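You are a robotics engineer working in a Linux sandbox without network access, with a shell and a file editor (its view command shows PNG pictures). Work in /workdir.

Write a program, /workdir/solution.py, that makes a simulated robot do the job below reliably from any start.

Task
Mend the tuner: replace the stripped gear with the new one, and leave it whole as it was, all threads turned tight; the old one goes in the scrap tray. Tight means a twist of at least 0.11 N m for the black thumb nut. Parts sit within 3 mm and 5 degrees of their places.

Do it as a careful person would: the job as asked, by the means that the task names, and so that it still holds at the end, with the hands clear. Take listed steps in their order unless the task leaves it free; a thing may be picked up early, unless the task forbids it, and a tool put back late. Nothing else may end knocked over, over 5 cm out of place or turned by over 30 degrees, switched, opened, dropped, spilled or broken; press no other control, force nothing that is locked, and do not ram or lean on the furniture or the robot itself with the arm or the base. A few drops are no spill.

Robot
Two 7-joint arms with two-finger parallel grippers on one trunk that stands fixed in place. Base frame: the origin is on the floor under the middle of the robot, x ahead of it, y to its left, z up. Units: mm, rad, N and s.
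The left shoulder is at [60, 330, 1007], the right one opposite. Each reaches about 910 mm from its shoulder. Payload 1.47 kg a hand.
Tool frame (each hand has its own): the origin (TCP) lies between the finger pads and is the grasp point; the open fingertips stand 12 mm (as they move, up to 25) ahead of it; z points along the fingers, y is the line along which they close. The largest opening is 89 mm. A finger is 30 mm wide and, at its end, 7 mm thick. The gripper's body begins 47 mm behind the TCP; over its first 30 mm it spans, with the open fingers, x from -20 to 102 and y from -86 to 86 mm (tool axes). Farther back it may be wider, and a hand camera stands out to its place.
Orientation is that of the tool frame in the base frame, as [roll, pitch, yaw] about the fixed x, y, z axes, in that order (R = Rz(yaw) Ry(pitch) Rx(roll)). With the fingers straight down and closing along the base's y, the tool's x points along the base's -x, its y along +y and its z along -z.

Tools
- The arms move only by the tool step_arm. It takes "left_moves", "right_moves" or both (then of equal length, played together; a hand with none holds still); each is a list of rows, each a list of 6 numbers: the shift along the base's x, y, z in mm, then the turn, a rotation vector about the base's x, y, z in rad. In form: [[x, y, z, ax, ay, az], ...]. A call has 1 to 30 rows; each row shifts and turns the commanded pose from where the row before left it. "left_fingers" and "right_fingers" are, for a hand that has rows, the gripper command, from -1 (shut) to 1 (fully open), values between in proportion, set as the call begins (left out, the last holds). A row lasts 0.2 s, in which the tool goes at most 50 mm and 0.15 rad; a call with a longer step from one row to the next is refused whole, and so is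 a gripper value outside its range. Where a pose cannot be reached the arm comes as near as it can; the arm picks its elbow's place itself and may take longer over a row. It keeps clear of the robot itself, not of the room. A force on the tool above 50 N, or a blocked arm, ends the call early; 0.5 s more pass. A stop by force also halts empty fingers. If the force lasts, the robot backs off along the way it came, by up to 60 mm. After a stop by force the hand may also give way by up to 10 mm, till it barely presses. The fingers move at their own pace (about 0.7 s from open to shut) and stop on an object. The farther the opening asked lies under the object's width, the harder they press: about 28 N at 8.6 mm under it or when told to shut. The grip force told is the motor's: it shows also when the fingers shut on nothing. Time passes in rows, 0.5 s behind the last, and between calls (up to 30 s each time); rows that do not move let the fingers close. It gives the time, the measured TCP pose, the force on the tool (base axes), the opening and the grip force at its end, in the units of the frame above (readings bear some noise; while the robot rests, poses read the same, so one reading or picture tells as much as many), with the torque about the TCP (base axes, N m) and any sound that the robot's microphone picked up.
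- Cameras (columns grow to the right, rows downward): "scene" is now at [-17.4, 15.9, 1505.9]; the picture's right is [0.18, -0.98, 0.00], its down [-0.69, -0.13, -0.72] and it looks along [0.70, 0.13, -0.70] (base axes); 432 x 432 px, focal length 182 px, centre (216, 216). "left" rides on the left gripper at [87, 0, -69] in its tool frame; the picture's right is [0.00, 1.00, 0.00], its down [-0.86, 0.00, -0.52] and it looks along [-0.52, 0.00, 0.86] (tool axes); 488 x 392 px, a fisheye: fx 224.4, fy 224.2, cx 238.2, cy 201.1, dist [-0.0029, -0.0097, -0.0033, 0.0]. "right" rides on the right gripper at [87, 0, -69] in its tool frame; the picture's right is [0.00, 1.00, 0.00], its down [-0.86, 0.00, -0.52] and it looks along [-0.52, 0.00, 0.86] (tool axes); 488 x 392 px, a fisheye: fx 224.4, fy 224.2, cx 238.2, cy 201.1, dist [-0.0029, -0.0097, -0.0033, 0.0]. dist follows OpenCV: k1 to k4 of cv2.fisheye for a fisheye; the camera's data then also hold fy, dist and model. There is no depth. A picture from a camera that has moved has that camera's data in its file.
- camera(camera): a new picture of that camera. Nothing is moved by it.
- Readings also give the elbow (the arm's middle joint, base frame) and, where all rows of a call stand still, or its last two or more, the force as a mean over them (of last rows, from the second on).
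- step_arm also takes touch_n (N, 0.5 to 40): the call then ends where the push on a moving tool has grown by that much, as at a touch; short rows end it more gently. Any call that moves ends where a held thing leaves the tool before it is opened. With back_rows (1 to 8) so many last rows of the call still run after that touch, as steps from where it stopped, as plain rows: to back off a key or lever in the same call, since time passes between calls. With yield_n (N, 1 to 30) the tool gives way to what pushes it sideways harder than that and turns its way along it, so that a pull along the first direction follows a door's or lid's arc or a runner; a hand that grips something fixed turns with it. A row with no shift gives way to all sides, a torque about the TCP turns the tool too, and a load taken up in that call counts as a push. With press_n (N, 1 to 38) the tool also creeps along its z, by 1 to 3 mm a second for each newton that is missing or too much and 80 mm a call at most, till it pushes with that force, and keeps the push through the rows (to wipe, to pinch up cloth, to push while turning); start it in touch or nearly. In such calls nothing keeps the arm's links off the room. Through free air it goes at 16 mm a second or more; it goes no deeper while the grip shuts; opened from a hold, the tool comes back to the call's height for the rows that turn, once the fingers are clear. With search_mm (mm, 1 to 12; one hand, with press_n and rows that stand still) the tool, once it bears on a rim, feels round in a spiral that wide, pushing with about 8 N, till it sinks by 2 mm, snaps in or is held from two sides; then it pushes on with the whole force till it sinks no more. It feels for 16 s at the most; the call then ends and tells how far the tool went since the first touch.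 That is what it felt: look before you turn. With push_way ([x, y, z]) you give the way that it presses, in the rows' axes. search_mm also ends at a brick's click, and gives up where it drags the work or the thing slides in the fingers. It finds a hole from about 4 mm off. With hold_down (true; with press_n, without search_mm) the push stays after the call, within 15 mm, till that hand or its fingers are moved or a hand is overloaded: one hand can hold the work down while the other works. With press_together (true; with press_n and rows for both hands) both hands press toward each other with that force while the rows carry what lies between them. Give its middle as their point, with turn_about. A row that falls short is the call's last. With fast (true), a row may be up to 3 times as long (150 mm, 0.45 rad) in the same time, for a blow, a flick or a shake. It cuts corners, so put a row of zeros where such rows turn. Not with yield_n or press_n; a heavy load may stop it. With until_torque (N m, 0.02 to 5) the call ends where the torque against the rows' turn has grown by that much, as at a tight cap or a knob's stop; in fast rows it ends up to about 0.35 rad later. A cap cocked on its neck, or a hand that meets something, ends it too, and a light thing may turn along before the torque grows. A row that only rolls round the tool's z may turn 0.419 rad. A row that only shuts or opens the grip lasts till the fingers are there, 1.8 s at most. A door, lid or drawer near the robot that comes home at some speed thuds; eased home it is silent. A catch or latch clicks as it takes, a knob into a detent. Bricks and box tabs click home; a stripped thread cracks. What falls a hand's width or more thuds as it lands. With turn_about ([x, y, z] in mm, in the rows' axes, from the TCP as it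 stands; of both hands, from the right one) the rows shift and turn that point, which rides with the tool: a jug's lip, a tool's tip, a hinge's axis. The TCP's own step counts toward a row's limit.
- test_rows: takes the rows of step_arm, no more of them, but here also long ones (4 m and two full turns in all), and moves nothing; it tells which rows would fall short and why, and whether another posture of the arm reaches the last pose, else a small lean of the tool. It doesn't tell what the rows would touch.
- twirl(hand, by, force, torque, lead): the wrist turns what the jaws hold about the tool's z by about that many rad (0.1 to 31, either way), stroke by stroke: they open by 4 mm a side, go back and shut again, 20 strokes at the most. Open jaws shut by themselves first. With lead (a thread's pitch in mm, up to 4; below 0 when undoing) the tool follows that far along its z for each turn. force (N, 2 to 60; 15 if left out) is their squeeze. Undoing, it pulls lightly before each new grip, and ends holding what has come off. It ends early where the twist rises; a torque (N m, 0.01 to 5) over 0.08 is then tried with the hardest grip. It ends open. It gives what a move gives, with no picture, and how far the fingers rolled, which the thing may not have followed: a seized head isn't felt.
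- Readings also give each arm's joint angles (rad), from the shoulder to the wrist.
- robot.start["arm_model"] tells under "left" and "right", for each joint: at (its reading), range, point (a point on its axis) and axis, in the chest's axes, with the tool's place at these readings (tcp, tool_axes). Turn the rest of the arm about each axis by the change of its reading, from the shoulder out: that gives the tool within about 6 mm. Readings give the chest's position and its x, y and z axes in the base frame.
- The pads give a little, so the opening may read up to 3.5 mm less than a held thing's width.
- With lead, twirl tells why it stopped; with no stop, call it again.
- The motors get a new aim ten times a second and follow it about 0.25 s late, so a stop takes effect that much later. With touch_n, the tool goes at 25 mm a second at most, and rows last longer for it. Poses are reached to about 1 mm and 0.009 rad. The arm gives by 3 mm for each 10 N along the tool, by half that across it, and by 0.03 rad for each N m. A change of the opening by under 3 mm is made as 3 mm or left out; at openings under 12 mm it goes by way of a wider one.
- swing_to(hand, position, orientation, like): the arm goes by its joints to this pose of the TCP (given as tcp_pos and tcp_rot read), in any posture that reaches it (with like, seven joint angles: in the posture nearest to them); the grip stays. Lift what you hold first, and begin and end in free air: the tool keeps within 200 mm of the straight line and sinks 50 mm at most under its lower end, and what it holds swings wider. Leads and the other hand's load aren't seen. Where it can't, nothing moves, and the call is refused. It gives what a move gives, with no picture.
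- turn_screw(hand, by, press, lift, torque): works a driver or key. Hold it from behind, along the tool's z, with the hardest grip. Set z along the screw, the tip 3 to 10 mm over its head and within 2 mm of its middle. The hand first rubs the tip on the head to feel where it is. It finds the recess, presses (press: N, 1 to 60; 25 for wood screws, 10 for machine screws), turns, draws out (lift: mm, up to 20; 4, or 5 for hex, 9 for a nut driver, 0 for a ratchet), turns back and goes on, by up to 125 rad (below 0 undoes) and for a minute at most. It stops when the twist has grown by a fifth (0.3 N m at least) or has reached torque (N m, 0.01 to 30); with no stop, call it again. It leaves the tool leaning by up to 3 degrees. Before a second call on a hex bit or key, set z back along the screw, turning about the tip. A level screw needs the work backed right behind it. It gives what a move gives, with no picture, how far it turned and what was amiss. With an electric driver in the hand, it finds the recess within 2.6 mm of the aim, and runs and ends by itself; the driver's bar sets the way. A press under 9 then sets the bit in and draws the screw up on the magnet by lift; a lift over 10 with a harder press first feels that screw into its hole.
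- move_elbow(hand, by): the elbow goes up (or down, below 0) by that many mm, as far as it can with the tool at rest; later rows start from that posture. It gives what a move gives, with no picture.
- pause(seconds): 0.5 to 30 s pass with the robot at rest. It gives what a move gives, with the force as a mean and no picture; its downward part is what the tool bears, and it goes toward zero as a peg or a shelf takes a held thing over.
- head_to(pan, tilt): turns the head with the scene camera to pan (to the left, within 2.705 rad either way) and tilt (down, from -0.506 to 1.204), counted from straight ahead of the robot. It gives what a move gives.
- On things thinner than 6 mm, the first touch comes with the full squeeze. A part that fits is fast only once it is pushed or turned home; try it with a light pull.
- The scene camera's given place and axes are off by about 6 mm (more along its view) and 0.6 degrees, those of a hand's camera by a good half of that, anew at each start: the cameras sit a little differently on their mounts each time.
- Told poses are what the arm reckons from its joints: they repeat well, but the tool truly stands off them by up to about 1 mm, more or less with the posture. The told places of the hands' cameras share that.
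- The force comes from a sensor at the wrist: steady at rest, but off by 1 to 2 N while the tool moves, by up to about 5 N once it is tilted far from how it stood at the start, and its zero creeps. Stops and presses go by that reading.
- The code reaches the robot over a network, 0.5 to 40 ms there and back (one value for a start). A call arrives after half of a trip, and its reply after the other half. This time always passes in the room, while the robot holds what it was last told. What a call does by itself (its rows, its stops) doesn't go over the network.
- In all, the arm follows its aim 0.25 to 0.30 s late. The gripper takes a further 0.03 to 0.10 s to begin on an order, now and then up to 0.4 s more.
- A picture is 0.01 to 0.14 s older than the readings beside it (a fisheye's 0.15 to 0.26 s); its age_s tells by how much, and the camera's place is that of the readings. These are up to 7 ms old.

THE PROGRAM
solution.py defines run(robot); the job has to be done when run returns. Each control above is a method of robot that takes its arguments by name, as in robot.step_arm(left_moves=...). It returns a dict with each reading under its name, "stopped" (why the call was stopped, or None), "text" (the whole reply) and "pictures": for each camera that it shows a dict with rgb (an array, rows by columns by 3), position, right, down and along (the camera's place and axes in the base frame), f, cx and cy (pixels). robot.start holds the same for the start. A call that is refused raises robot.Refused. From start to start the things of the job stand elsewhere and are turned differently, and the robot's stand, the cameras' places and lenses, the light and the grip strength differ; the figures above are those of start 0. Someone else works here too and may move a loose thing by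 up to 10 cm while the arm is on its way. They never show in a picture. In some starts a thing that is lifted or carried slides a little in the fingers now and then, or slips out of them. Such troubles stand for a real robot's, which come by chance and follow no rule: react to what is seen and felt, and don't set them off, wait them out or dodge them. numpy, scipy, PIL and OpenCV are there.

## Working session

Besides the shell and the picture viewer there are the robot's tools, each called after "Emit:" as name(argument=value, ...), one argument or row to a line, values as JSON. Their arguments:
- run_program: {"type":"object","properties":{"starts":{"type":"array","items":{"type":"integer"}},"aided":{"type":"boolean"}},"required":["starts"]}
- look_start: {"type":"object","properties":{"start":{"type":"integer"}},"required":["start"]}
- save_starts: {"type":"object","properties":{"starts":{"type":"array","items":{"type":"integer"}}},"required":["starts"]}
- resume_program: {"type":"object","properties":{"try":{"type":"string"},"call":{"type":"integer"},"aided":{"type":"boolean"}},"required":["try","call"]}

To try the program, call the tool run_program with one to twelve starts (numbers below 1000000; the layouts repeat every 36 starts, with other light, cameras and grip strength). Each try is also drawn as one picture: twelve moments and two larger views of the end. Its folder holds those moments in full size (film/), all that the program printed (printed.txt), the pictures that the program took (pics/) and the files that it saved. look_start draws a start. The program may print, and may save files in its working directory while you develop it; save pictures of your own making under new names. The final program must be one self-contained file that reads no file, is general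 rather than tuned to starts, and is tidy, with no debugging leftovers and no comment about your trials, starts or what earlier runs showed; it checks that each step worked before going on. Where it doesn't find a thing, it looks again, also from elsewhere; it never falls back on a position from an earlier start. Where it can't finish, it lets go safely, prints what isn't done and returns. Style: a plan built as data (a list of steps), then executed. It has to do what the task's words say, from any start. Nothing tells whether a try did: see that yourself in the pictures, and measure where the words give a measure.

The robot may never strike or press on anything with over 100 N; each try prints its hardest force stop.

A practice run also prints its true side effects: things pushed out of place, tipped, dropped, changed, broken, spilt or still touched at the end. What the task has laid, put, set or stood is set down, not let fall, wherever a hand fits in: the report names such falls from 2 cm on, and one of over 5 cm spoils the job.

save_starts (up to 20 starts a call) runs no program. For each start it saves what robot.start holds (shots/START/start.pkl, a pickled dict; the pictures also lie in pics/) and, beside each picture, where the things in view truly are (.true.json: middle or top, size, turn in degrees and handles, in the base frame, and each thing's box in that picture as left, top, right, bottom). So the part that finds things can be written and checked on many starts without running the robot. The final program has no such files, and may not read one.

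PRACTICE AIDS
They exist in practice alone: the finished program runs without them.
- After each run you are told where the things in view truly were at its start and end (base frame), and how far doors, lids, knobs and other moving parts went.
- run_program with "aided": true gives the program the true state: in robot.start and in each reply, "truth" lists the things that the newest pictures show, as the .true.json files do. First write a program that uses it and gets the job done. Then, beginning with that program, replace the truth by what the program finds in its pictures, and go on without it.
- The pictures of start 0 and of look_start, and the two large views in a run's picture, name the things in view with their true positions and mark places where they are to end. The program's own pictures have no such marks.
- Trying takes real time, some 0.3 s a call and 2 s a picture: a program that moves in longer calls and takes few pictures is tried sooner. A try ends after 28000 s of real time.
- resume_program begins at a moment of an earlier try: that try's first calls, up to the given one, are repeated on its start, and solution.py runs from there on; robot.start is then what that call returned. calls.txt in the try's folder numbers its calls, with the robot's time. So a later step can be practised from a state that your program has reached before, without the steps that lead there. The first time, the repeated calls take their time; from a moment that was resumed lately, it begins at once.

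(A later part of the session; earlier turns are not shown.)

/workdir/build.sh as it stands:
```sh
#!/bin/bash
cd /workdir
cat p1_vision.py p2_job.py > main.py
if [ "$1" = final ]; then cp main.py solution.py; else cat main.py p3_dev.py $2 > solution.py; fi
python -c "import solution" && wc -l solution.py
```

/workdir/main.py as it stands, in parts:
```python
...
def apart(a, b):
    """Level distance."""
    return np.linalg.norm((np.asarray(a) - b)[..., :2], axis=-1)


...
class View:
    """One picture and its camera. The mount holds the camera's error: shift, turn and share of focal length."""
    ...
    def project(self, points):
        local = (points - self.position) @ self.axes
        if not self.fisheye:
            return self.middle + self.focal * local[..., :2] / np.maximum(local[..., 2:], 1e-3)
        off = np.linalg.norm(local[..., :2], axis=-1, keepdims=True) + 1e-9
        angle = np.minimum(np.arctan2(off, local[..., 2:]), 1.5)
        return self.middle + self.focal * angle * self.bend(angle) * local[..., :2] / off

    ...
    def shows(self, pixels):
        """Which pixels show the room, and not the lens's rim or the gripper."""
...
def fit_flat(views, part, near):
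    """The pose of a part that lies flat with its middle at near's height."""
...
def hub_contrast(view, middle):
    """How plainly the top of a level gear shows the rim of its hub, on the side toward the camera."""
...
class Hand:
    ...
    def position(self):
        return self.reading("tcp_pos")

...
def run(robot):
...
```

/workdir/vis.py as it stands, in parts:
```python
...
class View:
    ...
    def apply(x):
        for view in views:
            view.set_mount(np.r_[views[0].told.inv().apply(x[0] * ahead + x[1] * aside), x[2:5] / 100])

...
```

```bash
cd /workdir; for s in 202 204 209; do echo $s $(ls runs/050_start$s/pics/*.png | wc -l) $(ls runs/050_start$s); done; python - <<'EOF'
import glob,json,cv2,numpy as np
import main as M
def load(f):
    j=json.load(open(f[:-4]+'.json')); j['rgb']=cv2.imread(f)[...,::-1]; return j
def shots(run,target,n=4):
    out=[]
    for f in sorted(glob.glob(run+'/pics/*.png')):
        if 'scene' in f: continue
        try: v=M.View(load(f))
        except Exception as e: print(f,e); continue
        px=v.project(np.array(target,float))
        if v.shows(px) and np.linalg.norm(v.position-target)<260: out.append((f,v,px))
    ims=[]
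    for f,v,px in out[-n:]:
        im=cv2.getRectSubPix(cv2.imread(f),(190,190),tuple(map(float,px))); im=cv2.resize(im,(380,380),interpolation=cv2.INTER_CUBIC)
        cv2.putText(im,run[-3:]+' '+f.split('/')[-1][:3],(4,20),0,0.7,(0,255,0),2); ims.append(im)
    return np.hstack(ims+[np.zeros((380,380,3),np.uint8)]*(n-len(ims)))
cv2.imwrite('v/c.png',np.vstack([shots('runs/050_start202',[615,95,872]),shots('runs/050_start204',[670,145,869])]))
EOF
```

```text
202 46 calls.txt film film.png pics printed.txt solution.py
204 45 calls.txt film film.png pics printed.txt solution.py
209 87 calls.txt film film.png pics printed.txt solution.py
```

View /workdir/v/c.png

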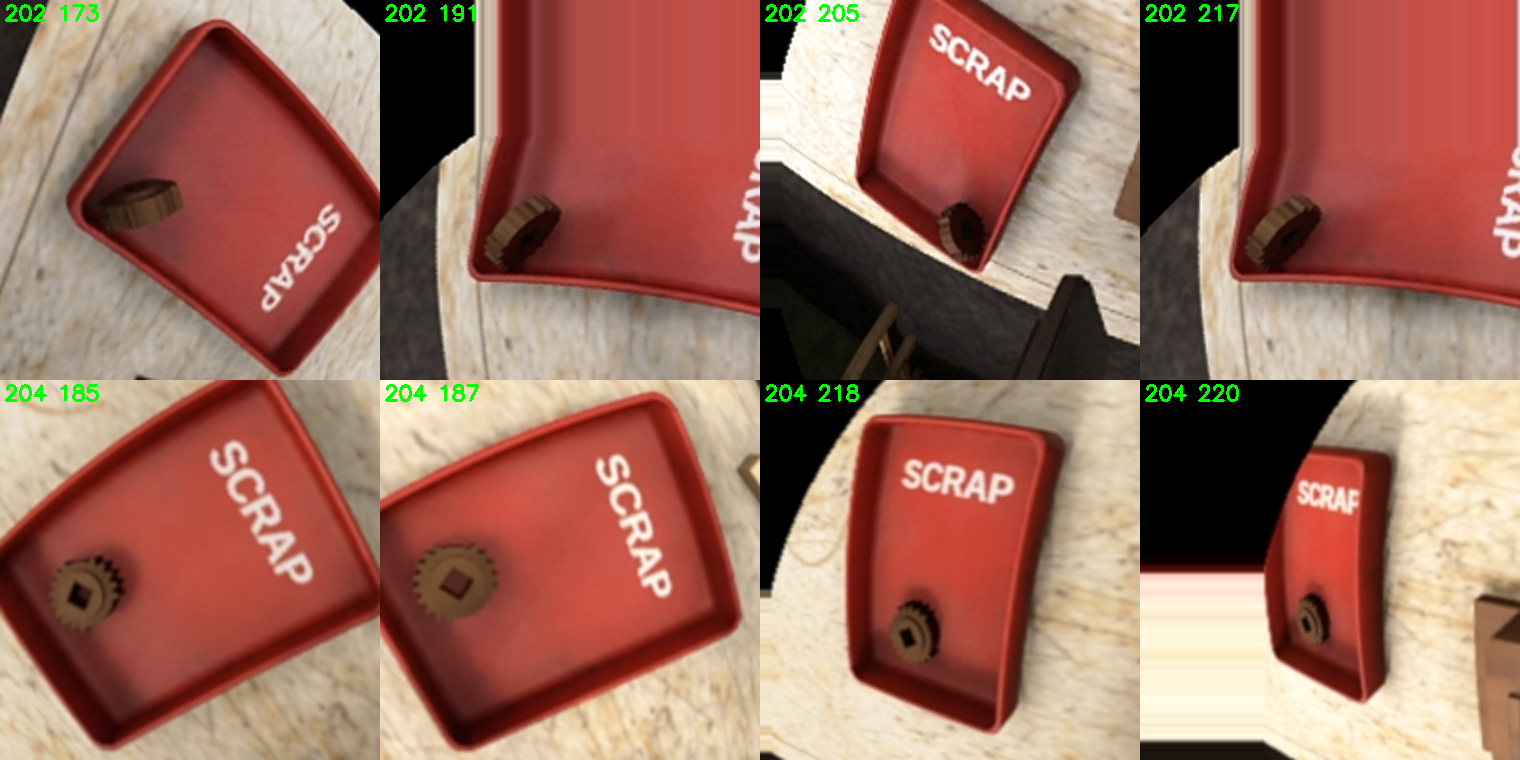

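```bash
cd /workdir && cat > shots.py <<'EOF'
import glob,json,cv2,numpy as np,sys
import main as M
def load(f):
    j=json.load(open(f[:-4]+'.json')); j['rgb']=cv2.imread(f)[...,::-1]; return j
run=sys.argv[1]; stud=np.array(eval(sys.argv[2]),float); lo=int(sys.argv[3]); ims=[]
for f in sorted(glob.glob(run+'/pics/*.png')):
    if 'scene' in f or int(f.split('/')[-1][:3])<lo: continue
    v=M.View(load(f)); tcp=v.position+v.told.apply([0,0,0])
    d=M.apart(v.position,stud)
    if d<15: px=v.project(stud)
    elif 75<d<100 and v.position[2]<1025 and abs(v.project(stud)[0]-238)<15: px=np.array([238,250.])
    else: continue
    im=cv2.getRectSubPix(cv2.imread(f),(110,110),tuple(map(float,px))); im=cv2.resize(im,(275,275),interpolation=cv2.INTER_CUBIC)
    cv2.putText(im,f.split('/')[-1][:3],(4,20),0,0.7,(0,255,0),2); ims.append(im)
while len(ims)%6: ims.append(ims[0]*0)
cv2.imwrite('v/c.png',np.vstack([np.hstack(ims[i:i+6]) for i in range(0,len(ims),6)])); print(len(ims))
EOF
python shots.py runs/050_start209 "[530,-7,908]" 125
```

```text
30
```

View /workdir/v/c.png

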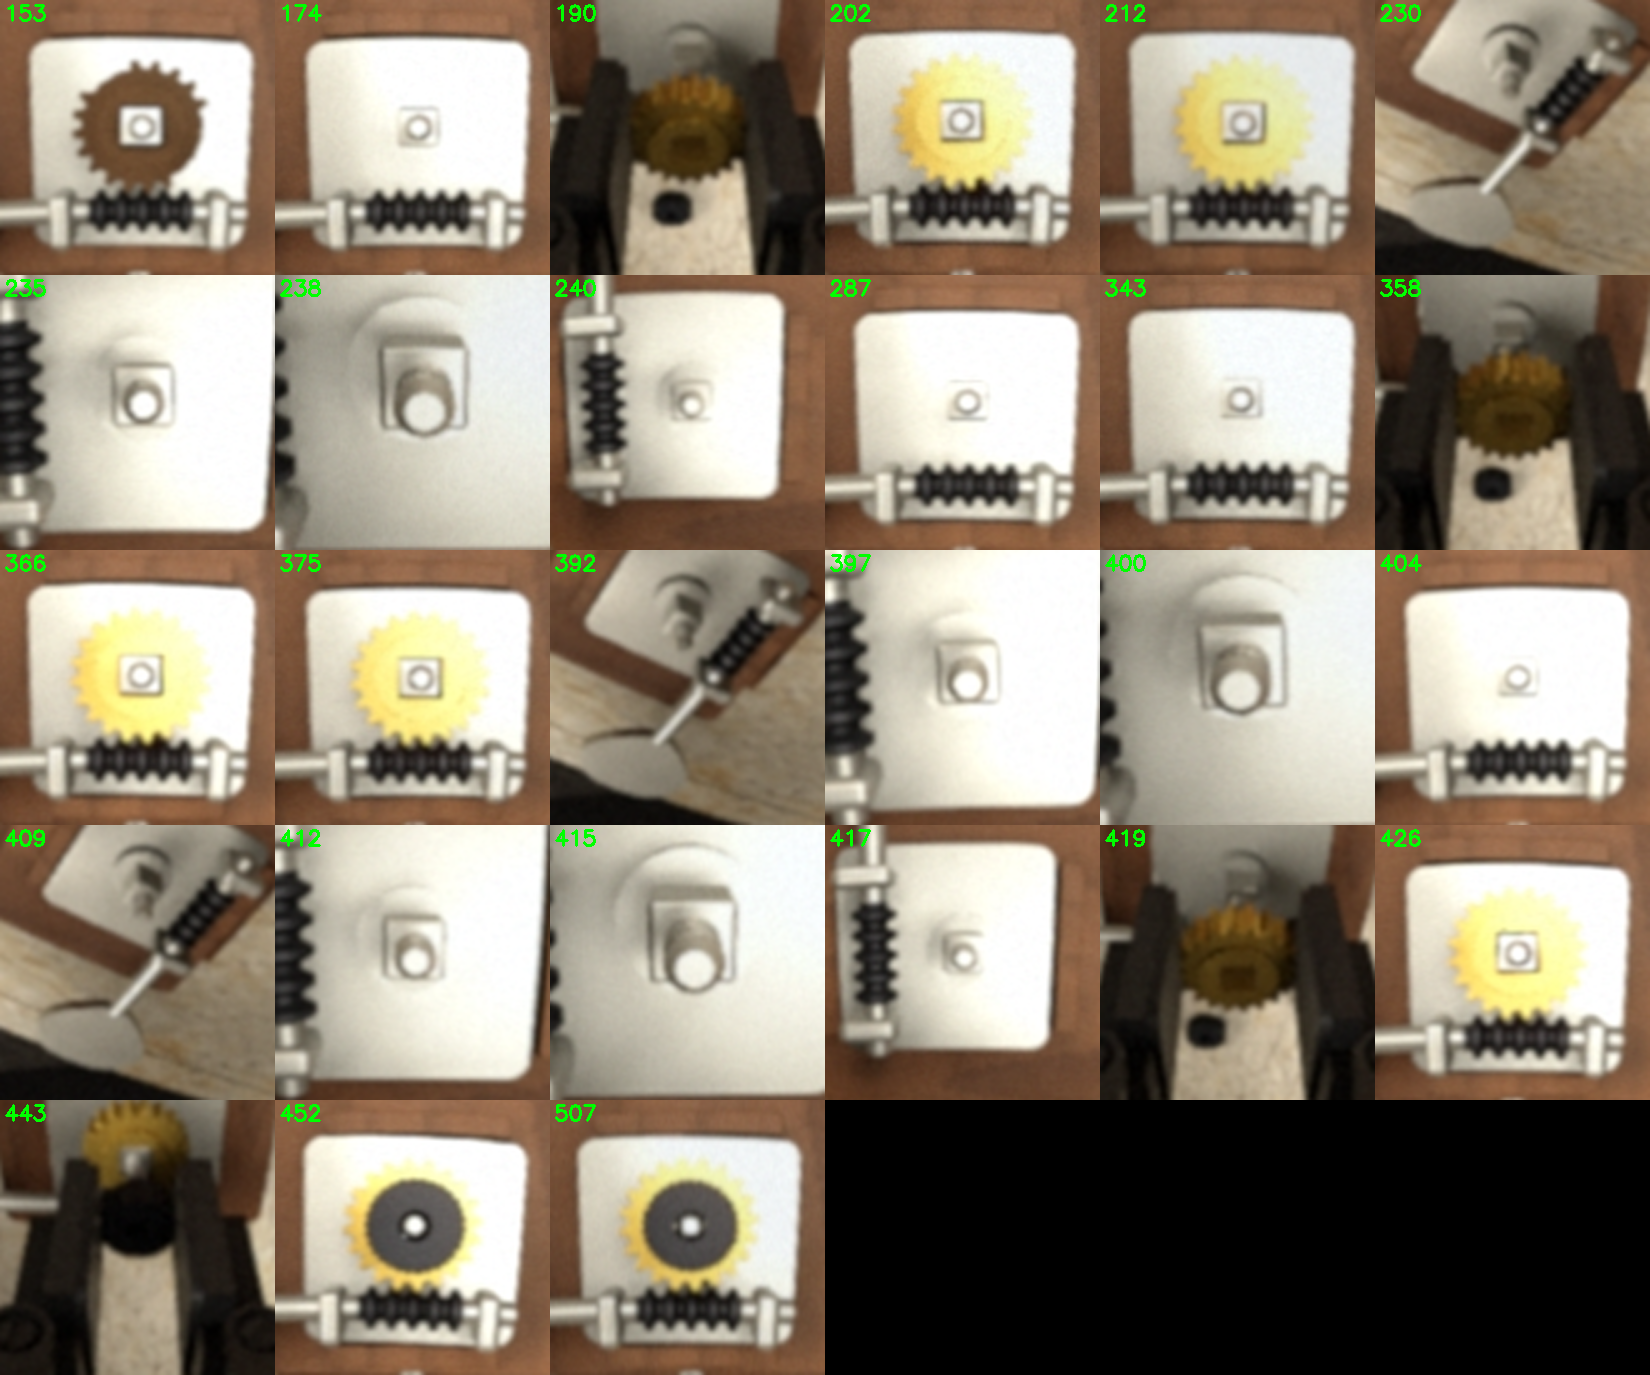

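```bash
cd /workdir && ./build.sh dev
```

```text
1677 solution.py
```

Emit:
run_program(
  starts=[209,205],
  aided=true,
)

```text
start 209: the program ran to its end; ended at 462 s after 271 calls; force stops 0; side effects: none; picture: runs/051_start209/film.png
truly, at the start (base frame, mm): new gear middle [339.0, -91.0, 865.0], turned -127.0 degrees; black thumb nut middle [530.0, -7.0, 914.0], turned -135.0 degrees; stripped gear middle [530.0, -7.0, 905.0], turned -135.0 degrees; scrap tray inside top [660.0, 72.0, 864.0], turned -103.0 degrees; open gear tuner middle [506.0, 5.0, 893.0], turned -135.0 degrees; maple chip middle [495.0, -297.0, 864.0], turned -158.0 degrees; drill chuck middle [686.0, -276.0, 1137.0], turned to 0.0 degrees (shut 0.0, open 360.0); drill quill middle [686.0, -276.0, 1210.0], slid to -0.0 (shut 0.0, open 60.0); drill feed lever middle [634.0, -338.0, 1306.0], turned to -0.0 degrees (shut 0.0, open 100.0); walnut chip middle [672.0, -85.0, 865.0], turned -146.0 degrees; scrap tray middle [660.0, 72.0, 871.0], turned -103.0 degrees
truly, at the end (base frame, mm): new gear middle [531.0, -7.0, 905.0], turned -136.0 degrees; black thumb nut middle [531.0, -7.0, 914.0], turned -9.0 degrees; stripped gear middle [660.0, 72.0, 869.0], turned 157.0 degrees; scrap tray inside top [660.0, 72.0, 864.0], turned -103.0 degrees; open gear tuner middle [507.0, 5.0, 893.0], turned -136.0 degrees; maple chip middle [495.0, -297.0, 864.0], turned -158.0 degrees; drill feed lever middle [634.0, -338.0, 1306.0], turned to -0.0 degrees (shut 0.0, open 100.0); drill switch middle [646.0, -236.0, 1249.0], turned to -12.0 degrees (shut -12.0, open 12.0); drill chuck middle [686.0, -276.0, 1137.0], turned to 0.0 degrees (shut 0.0, open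 360.0); drill quill middle [686.0, -276.0, 1210.0], slid to -0.0 (shut 0.0, open 60.0); scrap tray middle [660.0, 72.0, 871.0], turned -103.0 degrees
truly, parts that move: drill chuck turns from 0 (shut) to 360 (open) degrees: 0 at the start, 0 to 0 on the way, 0 at the end; drill quill slides from 0 (shut) to 60 (open) mm: -0 at the start, -0 to -0 on the way, -0 at the end; drill feed lever turns from 0 (shut) to 100 (open) degrees: -0 at the start, -0 to -0 on the way, -0 at the end; drill switch turns from -12 (shut) to 12 (open) degrees: -12 at the start, -12 to -12 on the way, -12 at the end; beige wood slides from 0 (shut) to 15 (open) mm: 0 at the start, 0 to 0 on the way, 0 at the end; beige wood slides from 0 (shut) to 4 (open) mm: 0 at the start, 0 to 0 on the way, 0 at the end
seat the new gear: the new gear slid in the fingers
The tuner is mended.
t=462 real=441

start 205: the program ran to its end; ended at 452 s after 258 calls; force stops 0; side effects: none; picture: runs/051_start205/film.png
truly, at the start (base frame, mm): new gear middle [600.0, -66.0, 865.0], turned 8.0 degrees; black thumb nut middle [636.0, 28.0, 914.0], turned -135.0 degrees; stripped gear middle [636.0, 28.0, 905.0], turned -135.0 degrees; scrap tray inside top [733.0, 109.0, 864.0], turned -148.0 degrees; open gear tuner middle [612.0, 40.0, 893.0], turned -135.0 degrees; maple chip middle [601.0, -262.0, 864.0], turned -158.0 degrees; drill feed lever middle [740.0, -303.0, 1306.0], turned to -0.0 degrees (shut 0.0, open 100.0)
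truly, at the end (base frame, mm): new gear middle [637.0, 28.0, 905.0], turned -136.0 degrees; black thumb nut middle [637.0, 28.0, 914.0], turned -5.0 degrees; stripped gear middle [734.0, 108.0, 869.0], turned 162.0 degrees; scrap tray inside top [733.0, 109.0, 864.0], turned -148.0 degrees; open gear tuner middle [613.0, 40.0, 893.0], turned -136.0 degrees; maple chip middle [601.0, -262.0, 864.0], turned -158.0 degrees
truly, parts that move: drill feed lever turns from 0 (shut) to 100 (open) degrees: -0 at the start, -0 to -0 on the way, -0 at the end; drill switch turns from -12 (shut) to 12 (open) degrees: -12 at the start, -12 to -12 on the way, -12 at the end; drill chuck turns from 0 (shut) to 360 (open) degrees: 0 at the start, 0 to 0 on the way, 0 at the end; drill quill slides from 0 (shut) to 60 (open) mm: -0 at the start, -0 to -0 on the way, -0 at the end; beige wood slides from 0 (shut) to 15 (open) mm: 0 at the start, 0 to 0 on the way, 0 at the end
seat the new gear: the new gear slid in the fingers
The tuner is mended.
t=452 real=419
```

```bash
cd /workdir && ./build.sh final; for s in 209 205; do echo == $s; grep -E "feel_top|shift_bench|seen_in_hand|HELD|HUB|lower_onto|feel_for|TROUBLE|fit_flat \(v[0-9]+\) new" runs/051_start$s/log.txt | sed 's#/_look2##; s/q \[[^]]*\]//; s/{.*//; s/new gear \[[^]]*\] ->/->/; s/  */ /g' | cut -c1-150; done; echo; grep -h "feel_top" runs/0[34]*/log.txt | awk '{v=$NF; if (v>47&&v<54) g[int(v*2)/2]++} END {for (k in g) print k, g[k]}' | sort -n | tr '\n' ';'; sed -n 150,204p runs/050_start209/calls.txt | awk '{printf "%s:%s:%s ", $1,$2,substr($4,1,4)}'
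```

```text
1574 solution.py
== 209
 26.9 shift_bench -2.12 -> None
 45.2 feel_top 0.00 16 -> 53.80
 45.2 shift_bench -4.20 -> None
 50.4 feel_top 0.00 -> 58.10
 207.4 #115 v18 scrap_old_gear tcp [664.4 70.7 950.4] yaw 2.74 open 27.7 HELD [-5.76 -0.01 21.43] tilt 1 twist -0.2 
 245.5 fit_flat (v24) -> Pose[[340.08 -90.41 865.4 ] yaw 52.4 tilt 0.00 fit 0.74]
 249.1 #139 v25 take tcp [342.7 -86.6 886.3] yaw 4.07 open 27.7 HELD [-5.78 -0.34 21.29] tilt 1 twist -0.3 
 249.1 fit_flat (v25) -> Pose[[340.33 -90.42 865.4 ] yaw 51.1 tilt 0.00 fit 0.61]
 249.1 seen_in_hand v25 20.89 -> ([-4.52 0.38 20.89], -0.04)
 251.5 #141 v26 check_hub_is_up tcp [342.8 -86.6 950.4] yaw 4.07 open 27.7 HELD [-4.44 -0.22 21.39] tilt 1 twist -0.3 
 251.5 fit_flat (v26) -> Pose[[340.84 -90.28 929.5 ] yaw 52.1 tilt 0.00 fit 0.43]
 251.5 seen_in_hand v26 20.89 -> ([-4.16 0.62 20.89], -0.02)
 251.5 HUB 0.051 true tilt 1
 254.2 #143 v27 lower_onto_stud tcp [534.2 -3.6 950.7] yaw 3.98 open 27.7 HELD [-4.78 -0.1 21.68] tilt 1 twist -0.1 
 254.2 fit_flat (v27) -> Pose[[532.68 -6.33 929.79] yaw 46.2 tilt 0.00 fit 0.52]
 254.2 seen_in_hand v27 20.89 -> ([-3.15 0.7 20.9 ], -0.03)
 254.2 TROUBLE the new gear slid in the fingers @ fit_new_gear/lower_onto_stud
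 275.1 fit_flat (v30) -> Pose[[ 535.83 -111.97 865.4 ] yaw 46.7 tilt 0.00 fit 0.72]
 278.5 #159 v31 take tcp [ 539.1 -108.7 886.7] yaw 3.95 open 27.7 HELD [-5.15 -0.75 21.71] tilt 0 twist 1.6 
 278.5 fit_flat (v31) -> Pose[[ 536.76 -111.81 865.4 ] yaw 47.4 tilt 0.00 fit 0.58]
 278.5 seen_in_hand v31 21.31 -> ([-3.8 0.4 21.31], 0.02)
 281.0 #161 v32 check_hub_is_up tcp [ 538.8 -109. 950.6] yaw 3.95 open 27.7 HELD [-4.84 -0.62 21.59] tilt 0 twist 1.0 
 281.0 fit_flat (v32) -> Pose[[ 536.29 -111.98 929.28] yaw 47.2 tilt 0.00 fit 0.40]
 281.0 seen_in_hand v32 21.31 -> ([-3.93 0.3 21.31], 0.02)
 281.0 HUB 0.059 true tilt 0
 283.1 #163 v33 lower_onto_stud tcp [533.5 -4.6 950. ] yaw 3.92 open 27.7 HELD [-4.84 -0.14 21.01] tilt 0 twist 1.1 
 283.1 fit_flat (v33) -> Pose[[531.14 -7.86 928.7 ] yaw 44.7 tilt 0.00 fit 0.47]
 283.1 seen_in_hand v33 21.31 -> ([-3.93 0.57 21.31], -0.00)
 289.9 lower_onto_stud 38.00 3 -> 47.17
 292.7 feel_for_hole 6 3 -> 39.81
 303.9 feel_top -> 50.14
 315.6 #183 v38 take tcp [464.6 -73.6 886.7] yaw 4.06 open 17.9 HELD [-2.04 -0.39 22.7 ] tilt 0 twist 35.3 
 315.6 seen_in_hand v38 22.30 -> ([-0.66 0.51 22.3 ], -0.00)
 319.3 #186 v39 lower_onto_stud tcp [531.2 -7.1 950.2] yaw 3.94 open 17.9 HELD [-1.55 -0.27 22.2 ] tilt 0 twist 36.2 
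 319.3 seen_in_hand v39 22.30 -> ([ 0.04 0.52 22.31], 0.00)
 323.3 lower_onto_stud 48.00 2 -> 54.60
 337.4 feel_top -> 62.64
 456.3 feel_top -> 58.04
== 205
 26.8 shift_bench -2.53 -> None
 44.7 feel_top 0.00 16 -> 52.27
 44.7 shift_bench -5.73 -> None
 50.0 feel_top 0.00 -> 57.80
 205.3 #115 v18 scrap_old_gear tcp [735.2 107.8 952.1] yaw 2.82 open 27.5 HELD [-3.51 -0.8 19.85] tilt 6 twist -0.0 
 236.0 fit_flat (v24) -> Pose[[599.99 -67.22 865.3 ] yaw 7.6 tilt 0.00 fit 0.74]
 239.3 #137 v25 take tcp [595.2 -67.6 886.4] yaw 0.14 open 27.5 HELD [-4.84 -0.07 21.4 ] tilt 0 twist 0.2 
 239.3 fit_flat (v25) -> Pose[[599.62 -66.95 865.3 ] yaw 7.7 tilt 0.00 fit 0.64]
 239.3 seen_in_hand v25 21.10 -> ([-4.47 0.03 21.1 ], -0.00)
 241.8 #139 v26 check_hub_is_up tcp [595.6 -67.7 950. ] yaw 0.14 open 27.5 HELD [-4.45 0.09 21. ] tilt 0 twist 0.2 
 241.8 fit_flat (v26) -> Pose[[600.57 -66.94 928.9 ] yaw 7.9 tilt 0.00 fit 0.72]
 241.8 seen_in_hand v26 21.10 -> ([-5.02 0.07 21.1 ], 0.00)
 241.8 HUB 0.232 true tilt 0
 249.8 #142 v27 lower_onto_stud tcp [640. 28.7 950.5] yaw 3.95 open 27.5 HELD [-3.29 0.35 21.51] tilt 0 twist 0.2 
 249.8 fit_flat (v27) -> Pose[[638.19 24.77 929.41] yaw 45.4 tilt 0.00 fit 0.49]
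 249.8 seen_in_hand v27 21.10 -> ([-4.04 1.34 21.11], -0.01)
 249.8 TROUBLE the new gear slid in the fingers @ fit_new_gear/lower_onto_stud
 273.8 fit_flat (v30) -> Pose[[563.72 -82.48 865.3 ] yaw 45.5 tilt 0.00 fit 0.72]
 277.3 #158 v31 take tcp [566.6 -79. 885.8] yaw 3.95 open 27.5 HELD [-4.07 0.1 20.78] tilt 0 twist -0.5 
 277.3 fit_flat (v31) -> Pose[[564.48 -82.89 865.3 ] yaw 45.4 tilt 0.00 fit 0.59]
 277.3 seen_in_hand v31 20.48 -> ([-4.38 1.07 20.48], -0.02)
 279.8 #160 v32 check_hub_is_up tcp [566.9 -78.9 950.4] yaw 3.95 open 27.5 HELD [-4.24 0.06 20.4 ] tilt 0 twist -0.5 
 279.8 fit_flat (v32) -> Pose[[564.47 -82.74 929.92] yaw 46.0 tilt 0.00 fit 0.37]
 279.8 seen_in_hand v32 20.48 -> ([-4.46 0.91 20.48], -0.01)
 279.8 HUB 0.109 true tilt 0
 282.1 #162 v33 lower_onto_stud tcp [639.1 29.9 950.6] yaw 3.96 open 27.5 HELD [-4.95 0.41 20.6 ] tilt 1 twist -0.2 
 282.1 fit_flat (v33) -> Pose[[636.44 25.82 930.12] yaw 46.4 tilt 0.00 fit 0.48]
 282.1 seen_in_hand v33 20.48 -> ([-4.78 0.86 20.48], -0.02)
 288.8 lower_onto_stud 38.00 3 -> 47.72
 291.7 feel_for_hole 6 3 -> 39.93
 302.8 feel_top -> 49.94
 318.1 #186 v40 take tcp [517.2 24.1 886.2] yaw 4.09 open 17.9 HELD [ 0.39 0.63 22.2 ] tilt 0 twist 33.8 
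 318.1 seen_in_hand v40 21.90 -> ([ 0.34 0.94 21.9 ], -0.00)
 321.7 #189 v41 lower_onto_stud tcp [635.5 27. 950.7] yaw 3.94 open 17.9 HELD [ 0.39 0.39 22.7 ] tilt 0 twist 34.3 
 321.7 seen_in_hand v41 21.90 -> ([ 0.93 1.14 21.9 ], 0.00)
 325.7 lower_onto_stud 48.00 2 -> 54.80
 339.6 feel_top -> 62.64
 446.2 feel_top -> 57.94

48 1;48.5 1;49.5 4;50 30;50.5 15;51 1;51.5 3;52 1;52.5 2;53 3;53.5 1;150:268.6:step 151:268.6:came 152:273.4:step 153:276.2:step 154:276.2:came 155:278.6:step 156:279.8:step 157:279.8:came 158:282.3:step 159:282.4:came 160:285.1:step 161:285.1:came 162:287.3:step 163:291.1:step 164:298.0:step 165:299.2:step 166:303.6:step 167:305.0:step 168:312.7:step 169:313.7:step 170:315.1:step 171:316.6:step 172:316.7:came 173:318.3:step 174:322.1:step 175:323.3:step 176:324.2:step 177:325.8:step 178:328.4:step 179:330.1:swin 180:332.5:step 181:332.5:came 182:334.2:step 183:338.1:step 184:339.5:step 185:340.6:step 186:341.8:step 187:343.8:step 188:345.0:step 189:346.4:step 190:347.8:step 191:349.4:step 192:351.4:step 193:354.2:step 194:355.1:step 195:357.1:step 196:359.7:step 197:359.7:came 198:361.3:step 199:361.3:came 200:367.4:step 201:370.2:step 202:370.2:came 203:372.6:step 204:373.8:step 
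```

```bash
cd /workdir && cat > seatstat.py <<'EOF'
import glob,re,numpy as np
S=[];H=[];D={'nut':[],'gear':[]}
for d in sorted(glob.glob('runs/0[2-9]*_start*')):
    try: L=open(d+'/log.txt').read().split('\n')
    except: continue
    new=None; low=None; holes=[]; prev=None
    for i,l in enumerate(L):
        m=re.search(r'new: \(\[([-\d]+), ([-\d]+), ([-\d]+)\], ([-\d]+), (\d+)',l)
        if m: new=[int(x) for x in m.groups()]
        m=re.search(r'lower_onto_stud +38.00 3 -> (\S+)',l)
        if m: low=m[1]; holes=[]
        m=re.search(r'feel_for_hole +6 3 -> (\S+)',l)
        if m: holes.append(m[1])
        m=re.search(r'feel_top +-> (\S+)',l)
        if m and low: S.append((float(m[1]),low,holes,new,d[5:])); low=None
        m=re.search(r'HUB (\S+) true tilt (\d+)',l)
        if m: H.append((float(m[1]),int(m[2])))
        m=re.search(r'seen_in_hand.*\(\[\s*(\S+)\s+(\S+)',l)
        if m:
            p=np.array([float(m[1]),float(m[2])]); ctx=' '.join(L[i-2:i])
            if ' take/' in ctx: prev=p
            elif 'lower_onto' in ctx and prev is not None: D['nut' if 'thumb nut' in ctx else 'gear'].append(np.linalg.norm(p-prev)); prev=None
print(len(S),'touch-then-search',sum(bool(s[2]) for s in S))
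for s in S:
    if abs(s[0]-50)>0.9: print(s)
print('up',np.sort([h for h,t in H if t<20])[:14],len([h for h,t in H if t<20]),'down',np.sort([h for h,t in H if t>160])[::-1])
for k,v in D.items(): print(k,len(v),np.sort(v)[::-1][:14].round(2))
EOF
python seatstat.py
```

```text
49 touch-then-search 45
(51.0, '44.31', ['39.13'], [600, -78, 905, -135, 0], '022_start11')
(51.0, '47.34', ['39.83'], [636, 27, 905, 136, 0], '022_start20')
(51.0, '39.99', [], [530, 63, 905, -42, 0], '022_start24')
(51.0, '47.50', ['40.12'], [636, 28, 905, -134, 0], '025_start19')
up [0.04  0.045 0.048 0.051 0.055 0.059 0.059 0.063 0.063 0.066 0.07  0.071
 0.072 0.073] 42 down [0.016 0.011 0.011 0.009 0.008 0.008 0.008 0.007 0.006 0.006 0.006 0.006
 0.006 0.005 0.005 0.005 0.005 0.004 0.003 0.003 0.002]
nut 68 [2.87 1.84 1.46 1.05 0.99 0.96 0.89 0.87 0.78 0.77 0.76 0.75 0.75 0.74]
gear 58 [6.3  1.52 1.41 1.38 0.97 0.92 0.86 0.81 0.76 0.75 0.73 0.68 0.64 0.63]
```

```bash
cd /workdir && cat > solution.py <<'EOF'
import numpy as np
def run(robot):
    r = robot.start
    name = "left" if r["left_opening"] < 40 else "right"
    def show(tag, r):
        c = robot.camera(camera=name)
        t = {x["name"]: (x.get("centre"), x["yaw"], x.get("tilt")) for x in c.get("truth") or [] if x["name"] in ("new gear", "open gear tuner")}
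        txt = [l[:230] for l in r["text"].split("\n") if l and not l.startswith(("left", "right", "chest", "head", "clock"))]
        print(tag, r[name + "_tcp_pos"], r[name + "_tcp_rot"][2], r[name + "_ft_force"], r[name + "_moment"], list(t.values()), txt[:1])
    show("touch", r)
    for tw in (0, 0.06, -0.12):
        if tw: robot.step_arm(**{name + "_moves": [[0, 0, 2, 0, 0, tw], [0] * 6, [0] * 6]})
        show(tw, robot.step_arm(**{name + "_moves": [[0] * 6] * 10}, press_n=6, search_mm=3))
    show("open", robot.step_arm(**{name + "_moves": [[0] * 6], name + "_fingers": -0.1}))
EOF
```

```text
(no output)
```

Emit:
resume_program(
  try="050_start209",
  call=163,
  aided=true,
)

```text
start 209: the program ran to its end; ended at 309 s after 11 calls; force stops 0; side effects: none; picture: runs/052_start209/film.png
truly, at the start (base frame, mm): new gear middle [339.0, -91.0, 865.0], turned -127.0 degrees; black thumb nut middle [530.0, -7.0, 914.0], turned -135.0 degrees; stripped gear middle [530.0, -7.0, 905.0], turned -135.0 degrees; scrap tray inside top [660.0, 72.0, 864.0], turned -103.0 degrees; open gear tuner middle [506.0, 5.0, 893.0], turned -135.0 degrees; maple chip middle [495.0, -297.0, 864.0], turned -158.0 degrees; drill chuck middle [686.0, -276.0, 1137.0], turned to 0.0 degrees (shut 0.0, open 360.0); drill quill middle [686.0, -276.0, 1210.0], slid to -0.0 (shut 0.0, open 60.0); drill feed lever middle [634.0, -338.0, 1306.0], turned to -0.0 degrees (shut 0.0, open 100.0); walnut chip middle [672.0, -85.0, 865.0], turned -146.0 degrees; scrap tray middle [660.0, 72.0, 871.0], turned -103.0 degrees
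truly, at the end (base frame, mm): new gear middle [530.0, -7.0, 905.0], turned -138.0 degrees; black thumb nut middle [448.0, -79.0, 864.0], turned 115.0 degrees; stripped gear middle [660.0, 72.0, 869.0], turned -147.0 degrees; scrap tray inside top [660.0, 72.0, 864.0], turned -103.0 degrees; open gear tuner middle [506.0, 5.0, 893.0], turned -135.0 degrees; scrap tray middle [660.0, 72.0, 871.0], turned -103.0 degrees; walnut chip middle [672.0, -85.0, 865.0], turned -146.0 degrees; maple chip middle [732.0, -10.0, 865.0], turned -116.0 degrees; maple heel block middle [742.0, -63.0, 875.0], turned -135.0 degrees; walnut heel block middle [774.0, -138.0, 875.0], turned -135.0 degrees; mahogany brace middle [822.0, -23.0, 869.0], turned -135.0 degrees; maple chip middle [495.0, -297.0, 864.0], turned -158.0 degrees; maple brace middle [857.0, 20.0, 869.0], turned -135.0 degrees; drill chuck middle [686.0, -276.0, 1137.0], turned to 0.0 degrees (shut 0.0, open 360.0); drill switch middle [646.0, -236.0, 1249.0], turned to -12.0 degrees (shut -12.0, open 12.0); drill quill middle [686.0, -276.0, 1210.0], slid to -0.0 (shut 0.0, open 60.0)
truly, parts that move: drill chuck turns from 0 (shut) to 360 (open) degrees: 0 at the start, 0 to 0 on the way, 0 at the end; drill quill slides from 0 (shut) to 60 (open) mm: -0 at the start, -0 to -0 on the way, -0 at the end; drill feed lever turns from 0 (shut) to 100 (open) degrees: -0 at the start, -0 to -0 on the way, -0 at the end; sander switch turns from -12 (shut) to 12 (open) degrees: -12 at the start, -12 to -12 on the way, -12 at the end; beige wood slides from 0 (shut) to 15 (open) mm: 0 at the start, 0 to 0 on the way, 0 at the end; drill switch turns from -12 (shut) to 12 (open) degrees: -12 at the start, -12 to -12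 on the way, -12 at the end
touch [531.9, -5.5, 935.9] 0.736 [-0.2, 0.0, 0.4] [0.0, -0.03, 0.0] [([529.0, -9.0, 914.0], -132.0, 0), ([506.0, 4.0, 893.0], -135.0, 0)] ["stopped in row 16 (right hand): the force on the tool changed by as much as was asked; the commanded pose now lies on the row's line, as far along as the tool got"]
0 [533.4, -4.3, 926.6] 0.726 [-0.5, -0.2, 1.1] [0.01, -0.03, 0.0] [([531.0, -8.0, 905.0], -132.0, 0), ([506.0, 4.0, 893.0], -134.0, 0)] ['the right tool went since the first touch: [0.7, 0.1, -7.5]']
0.06 [532.4, -4.5, 926.7] 0.854 [-0.6, 0.0, -0.7] [0.04, -0.02, 0.0] [([531.0, -7.0, 905.0], -132.0, 0), ([506.0, 4.0, 893.0], -134.0, 0)] ['the right tool went since the first touch: [-0.8, -0.5, 0.0]']
-0.12 [531.5, -4.8, 926.3] 0.749 [-0.1, 0.0, 0.6] [-0.04, -0.02, 0.02] [([530.0, -7.0, 905.0], -138.0, 0), ([506.0, 5.0, 893.0], -135.0, 0)] ['the right tool went since the first touch: [-1.0, -0.2, -0.5]']
open [531.5, -4.8, 926.2] 0.749 [0.0, 0.1, 0.0] [-0.02, 0.0, 0.0] [([530.0, -7.0, 905.0], -138.0, 0), ([506.0, 5.0, 893.0], -135.0, 0)] []
```

```bash
cd /workdir && cp solution.py probe209.py && ./build.sh final
```

```text
1574 solution.py
```

```bash
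cd /workdir && python - <<'EOF'
import glob,json,numpy as np,re
for d in sorted(glob.glob('runs/050_start*'))+sorted(glob.glob('runs/041_start*'))+['runs/051_start209','runs/051_start205']:
    z=[]
    for f in sorted(glob.glob(d+'/pics/*.json'))[15:]:
        j=json.load(open(f))
        if 'along' in j and abs(j['along'][2]+0.857)<0.01 and 1010<j['position'][2]<1027: z.append(j['position'][2]-69-90)
    print(d[5:],len(z),np.percentile(z,[25,50,75]).round(1))
EOF
grep -h -A1 "feel_top  *0.00 16" runs/0[2-5]*/log.txt | grep -c shift; grep -h "feel_top  *0.00 ->" runs/0[2-5]*/log.txt | awk '{print int($NF*5)/5}' | sort -n | uniq -c | tr '\n' ';' | tr -s ' '; echo; sed -n '/==== feel the/,/==== calib/p' runs/051_start209/log.txt | cut -c1-40,120-260; sed -n 18,34p runs/050_start209/calls.txt | awk '{printf "%s:%s:%s ", $1,$2,substr($4,1,4)}'; echo;  sed -n 18,34p runs/051_start209/calls.txt | awk '{printf "%s:%s:%s ", $1,$2,substr($4,1,4)}'
```

```text
050_start200 21 [860.4 860.6 860.8]
050_start201 18 [859.7 860.2 860.3]
050_start202 23 [860.2 860.5 860.6]
050_start203 29 [860.4 860.6 860.9]
050_start204 21 [860.6 860.8 861.3]
050_start205 21 [860.4 860.5 860.7]
050_start206 20 [859.7 859.9 860.1]
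050_start207 23 [859.7 860.  860.2]
050_start208 18 [860.6 861.  861.4]
050_start209 53 [859.9 860.3 860.6]
050_start210 18 [860.2 860.6 860.8]
050_start211 18 [860.8 861.2 861.4]
041_start100 18 [860.5 860.9 861. ]
041_start101 23 [860.2 860.5 860.8]
041_start102 21 [860.  860.2 860.6]
041_start103 29 [860.1 860.4 860.6]
041_start104 18 [859.4 859.6 860. ]
041_start105 17 [859.9 860.3 860.7]
041_start106 17 [860.7 860.8 861.1]
041_start107 18 [859.7 860.  860.5]
041_start108 22 [860.4 860.7 860.9]
041_start109 22 [860.6 860.7 861. ]
051_start209 22 [860.3 860.6 860.8]
051_start205 23 [860.3 860.4 860.6]
55
 4 57.6; 12 57.8; 28 58; 10 58.2; 1 58.4;
  26.9 #17 ==== feel the tuner's height
  44.0 #20 STOP stopped in row 25 (left e now l ([534.5, -2.1, 942.4], [0.2, 0.1, 0.5], [0.01, 0.02, 0.01])
  45.2 feel_top  0.00 16 -> 53.80
  45.2 shift_bench  -4.20 -> None
  49.2 #23 STOP stopped in row 12 (left e now l ([533.8, -2.9, 942.5], [0.0, 0.2, 0.5], [0.0, 0.02, 0.0])
  50.4 feel_top  0.00 -> 58.10
  50.4 #24 ==== calibrate the hand's cam
18:36.0:step 19:40.7:step 20:41.9:step 21:43.1:step 22:45.7:step 23:46.9:step 24:52.4:step 25:52.4:came 26:55.9:step 27:56.7:step 28:57.9:step 29:57.9:came 30:59.5:step 31:60.6:step 32:60.7:came 33:62.4:step 34:63.5:step 
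18:37.2:step 19:38.4:step 20:44.0:step 21:45.2:step 22:46.3:step 23:49.2:step 24:50.4:step 25:57.0:step 26:58.6:step 27:58.6:came 28:62.1:step 29:62.9:step 30:64.1:step 31:64.1:came 32:65.7:step 33:66.9:step 34:66.9:came 
```

```bash
cd /workdir && cat > solution.py <<'EOF'
import numpy as np
def run(robot):
    r = robot.start; name = "right"
    def show(tag, r):
        c = robot.camera(camera=name)
        t = {x["name"]: (x.get("centre"), x["yaw"], x.get("tilt")) for x in c.get("truth") or [] if x["name"] in ("new gear",)}
        print(tag, r[name + "_tcp_pos"], r[name + "_tcp_rot"], r[name + "_opening"], r[name + "_ft_force"], r[name + "_moment"], r[name + "_joint angles"], list(t.values()))
    show("touch", r)
    for f, dx in ((-0.753, 0), (-0.753, 1), (-1, 0)):
        robot.step_arm(right_moves=[[0, 0, 7, 0, 0, 0]] * 2 + [[dx * 1.5, -dx * 1.5, 0, 0, 0, 0]] + [[0] * 6] * 6, right_fingers=f)
        show(f, robot.step_arm(right_moves=[[0, 0, -1.2, 0, 0, 0]] * 18, touch_n=3))
        if dx: robot.step_arm(right_moves=[[0, 0, 3, 0, 0, 0], [-1.5, 1.5, 0, 0, 0, 0]])
EOF
```

```text
(no output)
```

Emit:
resume_program(
  try="050_start209",
  call=174,
  aided=true,
)

```text
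start 209: the program ran to its end; ended at 338 s after 11 calls; force stops 0; side effects: none; picture: runs/053_start209/film.png
truly, at the start (base frame, mm): new gear middle [339.0, -91.0, 865.0], turned -127.0 degrees; black thumb nut middle [530.0, -7.0, 914.0], turned -135.0 degrees; stripped gear middle [530.0, -7.0, 905.0], turned -135.0 degrees; scrap tray inside top [660.0, 72.0, 864.0], turned -103.0 degrees; open gear tuner middle [506.0, 5.0, 893.0], turned -135.0 degrees; maple chip middle [495.0, -297.0, 864.0], turned -158.0 degrees; drill chuck middle [686.0, -276.0, 1137.0], turned to 0.0 degrees (shut 0.0, open 360.0); drill quill middle [686.0, -276.0, 1210.0], slid to -0.0 (shut 0.0, open 60.0); drill feed lever middle [634.0, -338.0, 1306.0], turned to -0.0 degrees (shut 0.0, open 100.0); walnut chip middle [672.0, -85.0, 865.0], turned -146.0 degrees; scrap tray middle [660.0, 72.0, 871.0], turned -103.0 degrees
truly, at the end (base frame, mm): new gear middle [530.0, -7.0, 905.0], turned -136.0 degrees; black thumb nut middle [448.0, -79.0, 864.0], turned 115.0 degrees; stripped gear middle [660.0, 72.0, 869.0], turned -147.0 degrees; scrap tray inside top [660.0, 72.0, 864.0], turned -103.0 degrees; open gear tuner middle [506.0, 5.0, 893.0], turned -136.0 degrees; scrap tray middle [660.0, 72.0, 871.0], turned -103.0 degrees; walnut chip middle [672.0, -85.0, 865.0], turned -146.0 degrees; maple chip middle [732.0, -10.0, 865.0], turned -116.0 degrees; beige wood middle [742.0, -63.0, 883.0], slid to 0.0 (shut 0.0, open 15.0); maple heel block middle [742.0, -63.0, 875.0], turned -135.0 degrees; walnut heel block middle [774.0, -138.0, 875.0], turned -135.0 degrees; mahogany brace middle [822.0, -23.0, 869.0], turned -135.0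 degrees; maple chip middle [495.0, -297.0, 864.0], turned -158.0 degrees; maple brace middle [857.0, 20.0, 869.0], turned -135.0 degrees; drill chuck middle [686.0, -276.0, 1137.0], turned to 0.0 degrees (shut 0.0, open 360.0); drill switch middle [646.0, -236.0, 1249.0], turned to -12.0 degrees (shut -12.0, open 12.0)
truly, parts that move: drill chuck turns from 0 (shut) to 360 (open) degrees: 0 at the start, 0 to 0 on the way, 0 at the end; drill quill slides from 0 (shut) to 60 (open) mm: -0 at the start, -0 to -0 on the way, -0 at the end; drill feed lever turns from 0 (shut) to 100 (open) degrees: -0 at the start, -0 to -0 on the way, -0 at the end; beige wood slides from 0 (shut) to 15 (open) mm: 0 at the start, 0 to 0 on the way, 0 at the end; drill switch turns from -12 (shut) to 12 (open) degrees: -12 at the start, -12 to -12 on the way, -12 at the end
touch [533.5, -2.7, 936.4] [-3.141, -0.001, 0.785] 11.3 [-0.6, -0.1, 0.6] [-0.02, -0.05, 0.0] [-1.665, -0.703, 1.963, 1.602, 0.672, 1.295, -0.593] [([531.0, -7.0, 905.0], -134.0, 0)]
-0.753 [533.2, -3.0, 936.6] [-3.141, -0.001, 0.785] 11.3 [0.1, 0.1, 0.5] [-0.03, 0.01, 0.0] [-1.663, -0.705, 1.96, 1.602, 0.674, 1.295, -0.595] [([531.0, -7.0, 905.0], -134.0, 0)]
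-0.753 [534.4, -4.5, 936.5] [-3.141, -0.001, 0.785] 11.3 [0.0, 0.2, 0.3] [-0.03, -0.02, 0.01] [-1.667, -0.707, 1.958, 1.6, 0.677, 1.299, -0.6] [([531.0, -7.0, 905.0], -134.0, 0)]
-1 [532.9, -3.0, 947.3] [-3.141, -0.003, 0.784] 0.0 [0.0, 0.0, 0.0] [0.0, 0.01, -0.01] [-1.66, -0.698, 1.946, 1.585, 0.667, 1.319, -0.59] [([530.0, -7.0, 905.0], -136.0, 0)]
```

```bash
cd /workdir && ./build.sh final; grep -h -B1 "feel_top  *-> \(49\|50\|51\)" runs/049*/log.txt runs/051*/log.txt | grep STOP | sed 's/.*now l//' | head -8; python - <<'EOF'
import glob,json,numpy as np
import main as M
for n in (153,174,202,212,366,426,452,507):
    j=json.load(open(glob.glob(f'/workdir/runs/050_start209/pics/{n:03d}_*.json')[0])); print(n,np.round(j['position'],1),np.round(j['along'],3))
EOF
```

```text
1574 solution.py
 717.8 #402 STOP stopped in row 19 (right hand): the force on the tool changed by as much as was asked; the commanded pose now  ([568.3, -40.0, 935.0], [0.3, -0.5, 0.9], [0.05, 0.06, 0.01])
 593.3 #317 STOP stopped in row 17 (right hand): the force on the tool changed by as much as was asked; the commanded pose now  ([498.1, -40.0, 934.9], [-0.1, 0.1, 0.2], [-0.02, 0.02, -0.01])
 647.8 #346 STOP stopped in row 18 (right hand): the force on the tool changed by as much as was asked; the commanded pose now  ([637.8, -39.8, 934.6], [-0.4, -0.4, 0.8], [0.03, -0.03, 0.01])
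 ([640.0, 30.2, 935.5], [0.0, 0.0, 0.5], [0.01, 0.02, 0.0])
 ([639.2, 31.1, 935.3], [0.5, 0.3, 0.7], [-0.03, 0.06, -0.02])
 ([639.3, 31.5, 935.2], [0.4, -0.1, 0.1], [0.05, 0.07, 0.02])
 ([640.3, 29.2, 934.9], [0.0, -0.2, 0.8], [0.05, 0.01, 0.0])
 ([535.0, -4.8, 935.2], [0.1, -0.1, 0.3], [0.02, 0.0, 0.0])
153 [ 533.6   -3.4 1019.6] [-0.363 -0.365 -0.857]
174 [ 534.3   -3.8 1019.2] [-0.365 -0.363 -0.857]
202 [ 534.7   -4.  1019.4] [-0.366 -0.36  -0.858]
212 [ 534.9   -1.7 1018.9] [-0.366 -0.36  -0.858]
366 [ 534.7   -2.9 1018.2] [-0.369 -0.364 -0.855]
426 [ 534.3   -3.7 1018.8] [-0.363 -0.366 -0.857]
452 [ 533.2   -2.7 1019.5] [-0.364 -0.365 -0.857]
507 [ 534.1   -2.2 1019.3] [-0.374 -0.358 -0.856]
```

```bash
cd /workdir && python - <<'EOF'
import glob,json,cv2,numpy as np
import main as M
from scipy.spatial.transform import Rotation as Rot
def load(f):
    j=json.load(open(f[:-4]+'.json')); j['rgb']=cv2.imread(f)[...,::-1]; return j
ims=[]
for f in sorted(glob.glob('runs/050_start209/pics/*right.png')):
    n=int(f.split('/')[-1][:3])
    if n<175 or n>425: continue
    v=M.View(load(f),opening=27.5); A=v.axes
    x=-0.857*A[:,1]-0.515*A[:,2]; y=A[:,0]; z=np.cross(x,y); tcp=v.position-87*x+69*z
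    if z[2]>-0.99 or not 945<tcp[2]<955: continue
    mid=tcp-4.5*x+21*z; p=M.fit_flat([v],M.NEW_GEAR,mid)
    if p.fit<0.27 or v.rgb[255:275,196:203].mean()>70 or v.rgb[255:275,274:281].mean()>70: continue
    h=M.hub_contrast(v,p.middle); print(n,tcp.round(),f'yaw {np.arctan2(-x[1],-x[0]):.2f} fit {p.fit:.2f} hub {h:.3f}',[round(float(M.hub_contrast(v,p.middle+d*x)),3) for d in (-1,-.5,.5,1)])
    im=cv2.getRectSubPix(cv2.imread(f),(80,80),(238.,252.)); im=cv2.resize((255*(im/255.)**0.6).astype(np.uint8),(240,240),interpolation=cv2.INTER_CUBIC); cv2.putText(im,f'{n} {h:.3f}',(4,20),0,0.7,(0,255,0),2); ims.append(im)
cv2.imwrite('v/c.png',np.hstack(ims))
EOF
```

```text
187 [341. -87. 951.] yaw -2.24 fit 0.43 hub 0.055 [0.048, 0.053, 0.055, 0.052]
190 [531.  -6. 951.] yaw -2.37 fit 0.41 hub 0.048 [0.049, 0.049, 0.047, 0.04]
240 [583. -59. 951.] yaw -0.80 fit 0.33 hub 0.020 [0.018, 0.019, 0.019, 0.02]
300 [422. -27. 951.] yaw -2.73 fit 0.32 hub 0.008 [0.008, 0.008, 0.008, 0.008]
417 [581. -59. 951.] yaw -0.79 fit 0.30 hub 0.035 [0.035, 0.036, 0.033, 0.033]
419 [532.  -5. 950.] yaw -2.30 fit 0.45 hub 0.067 [0.065, 0.069, 0.067, 0.058]
```

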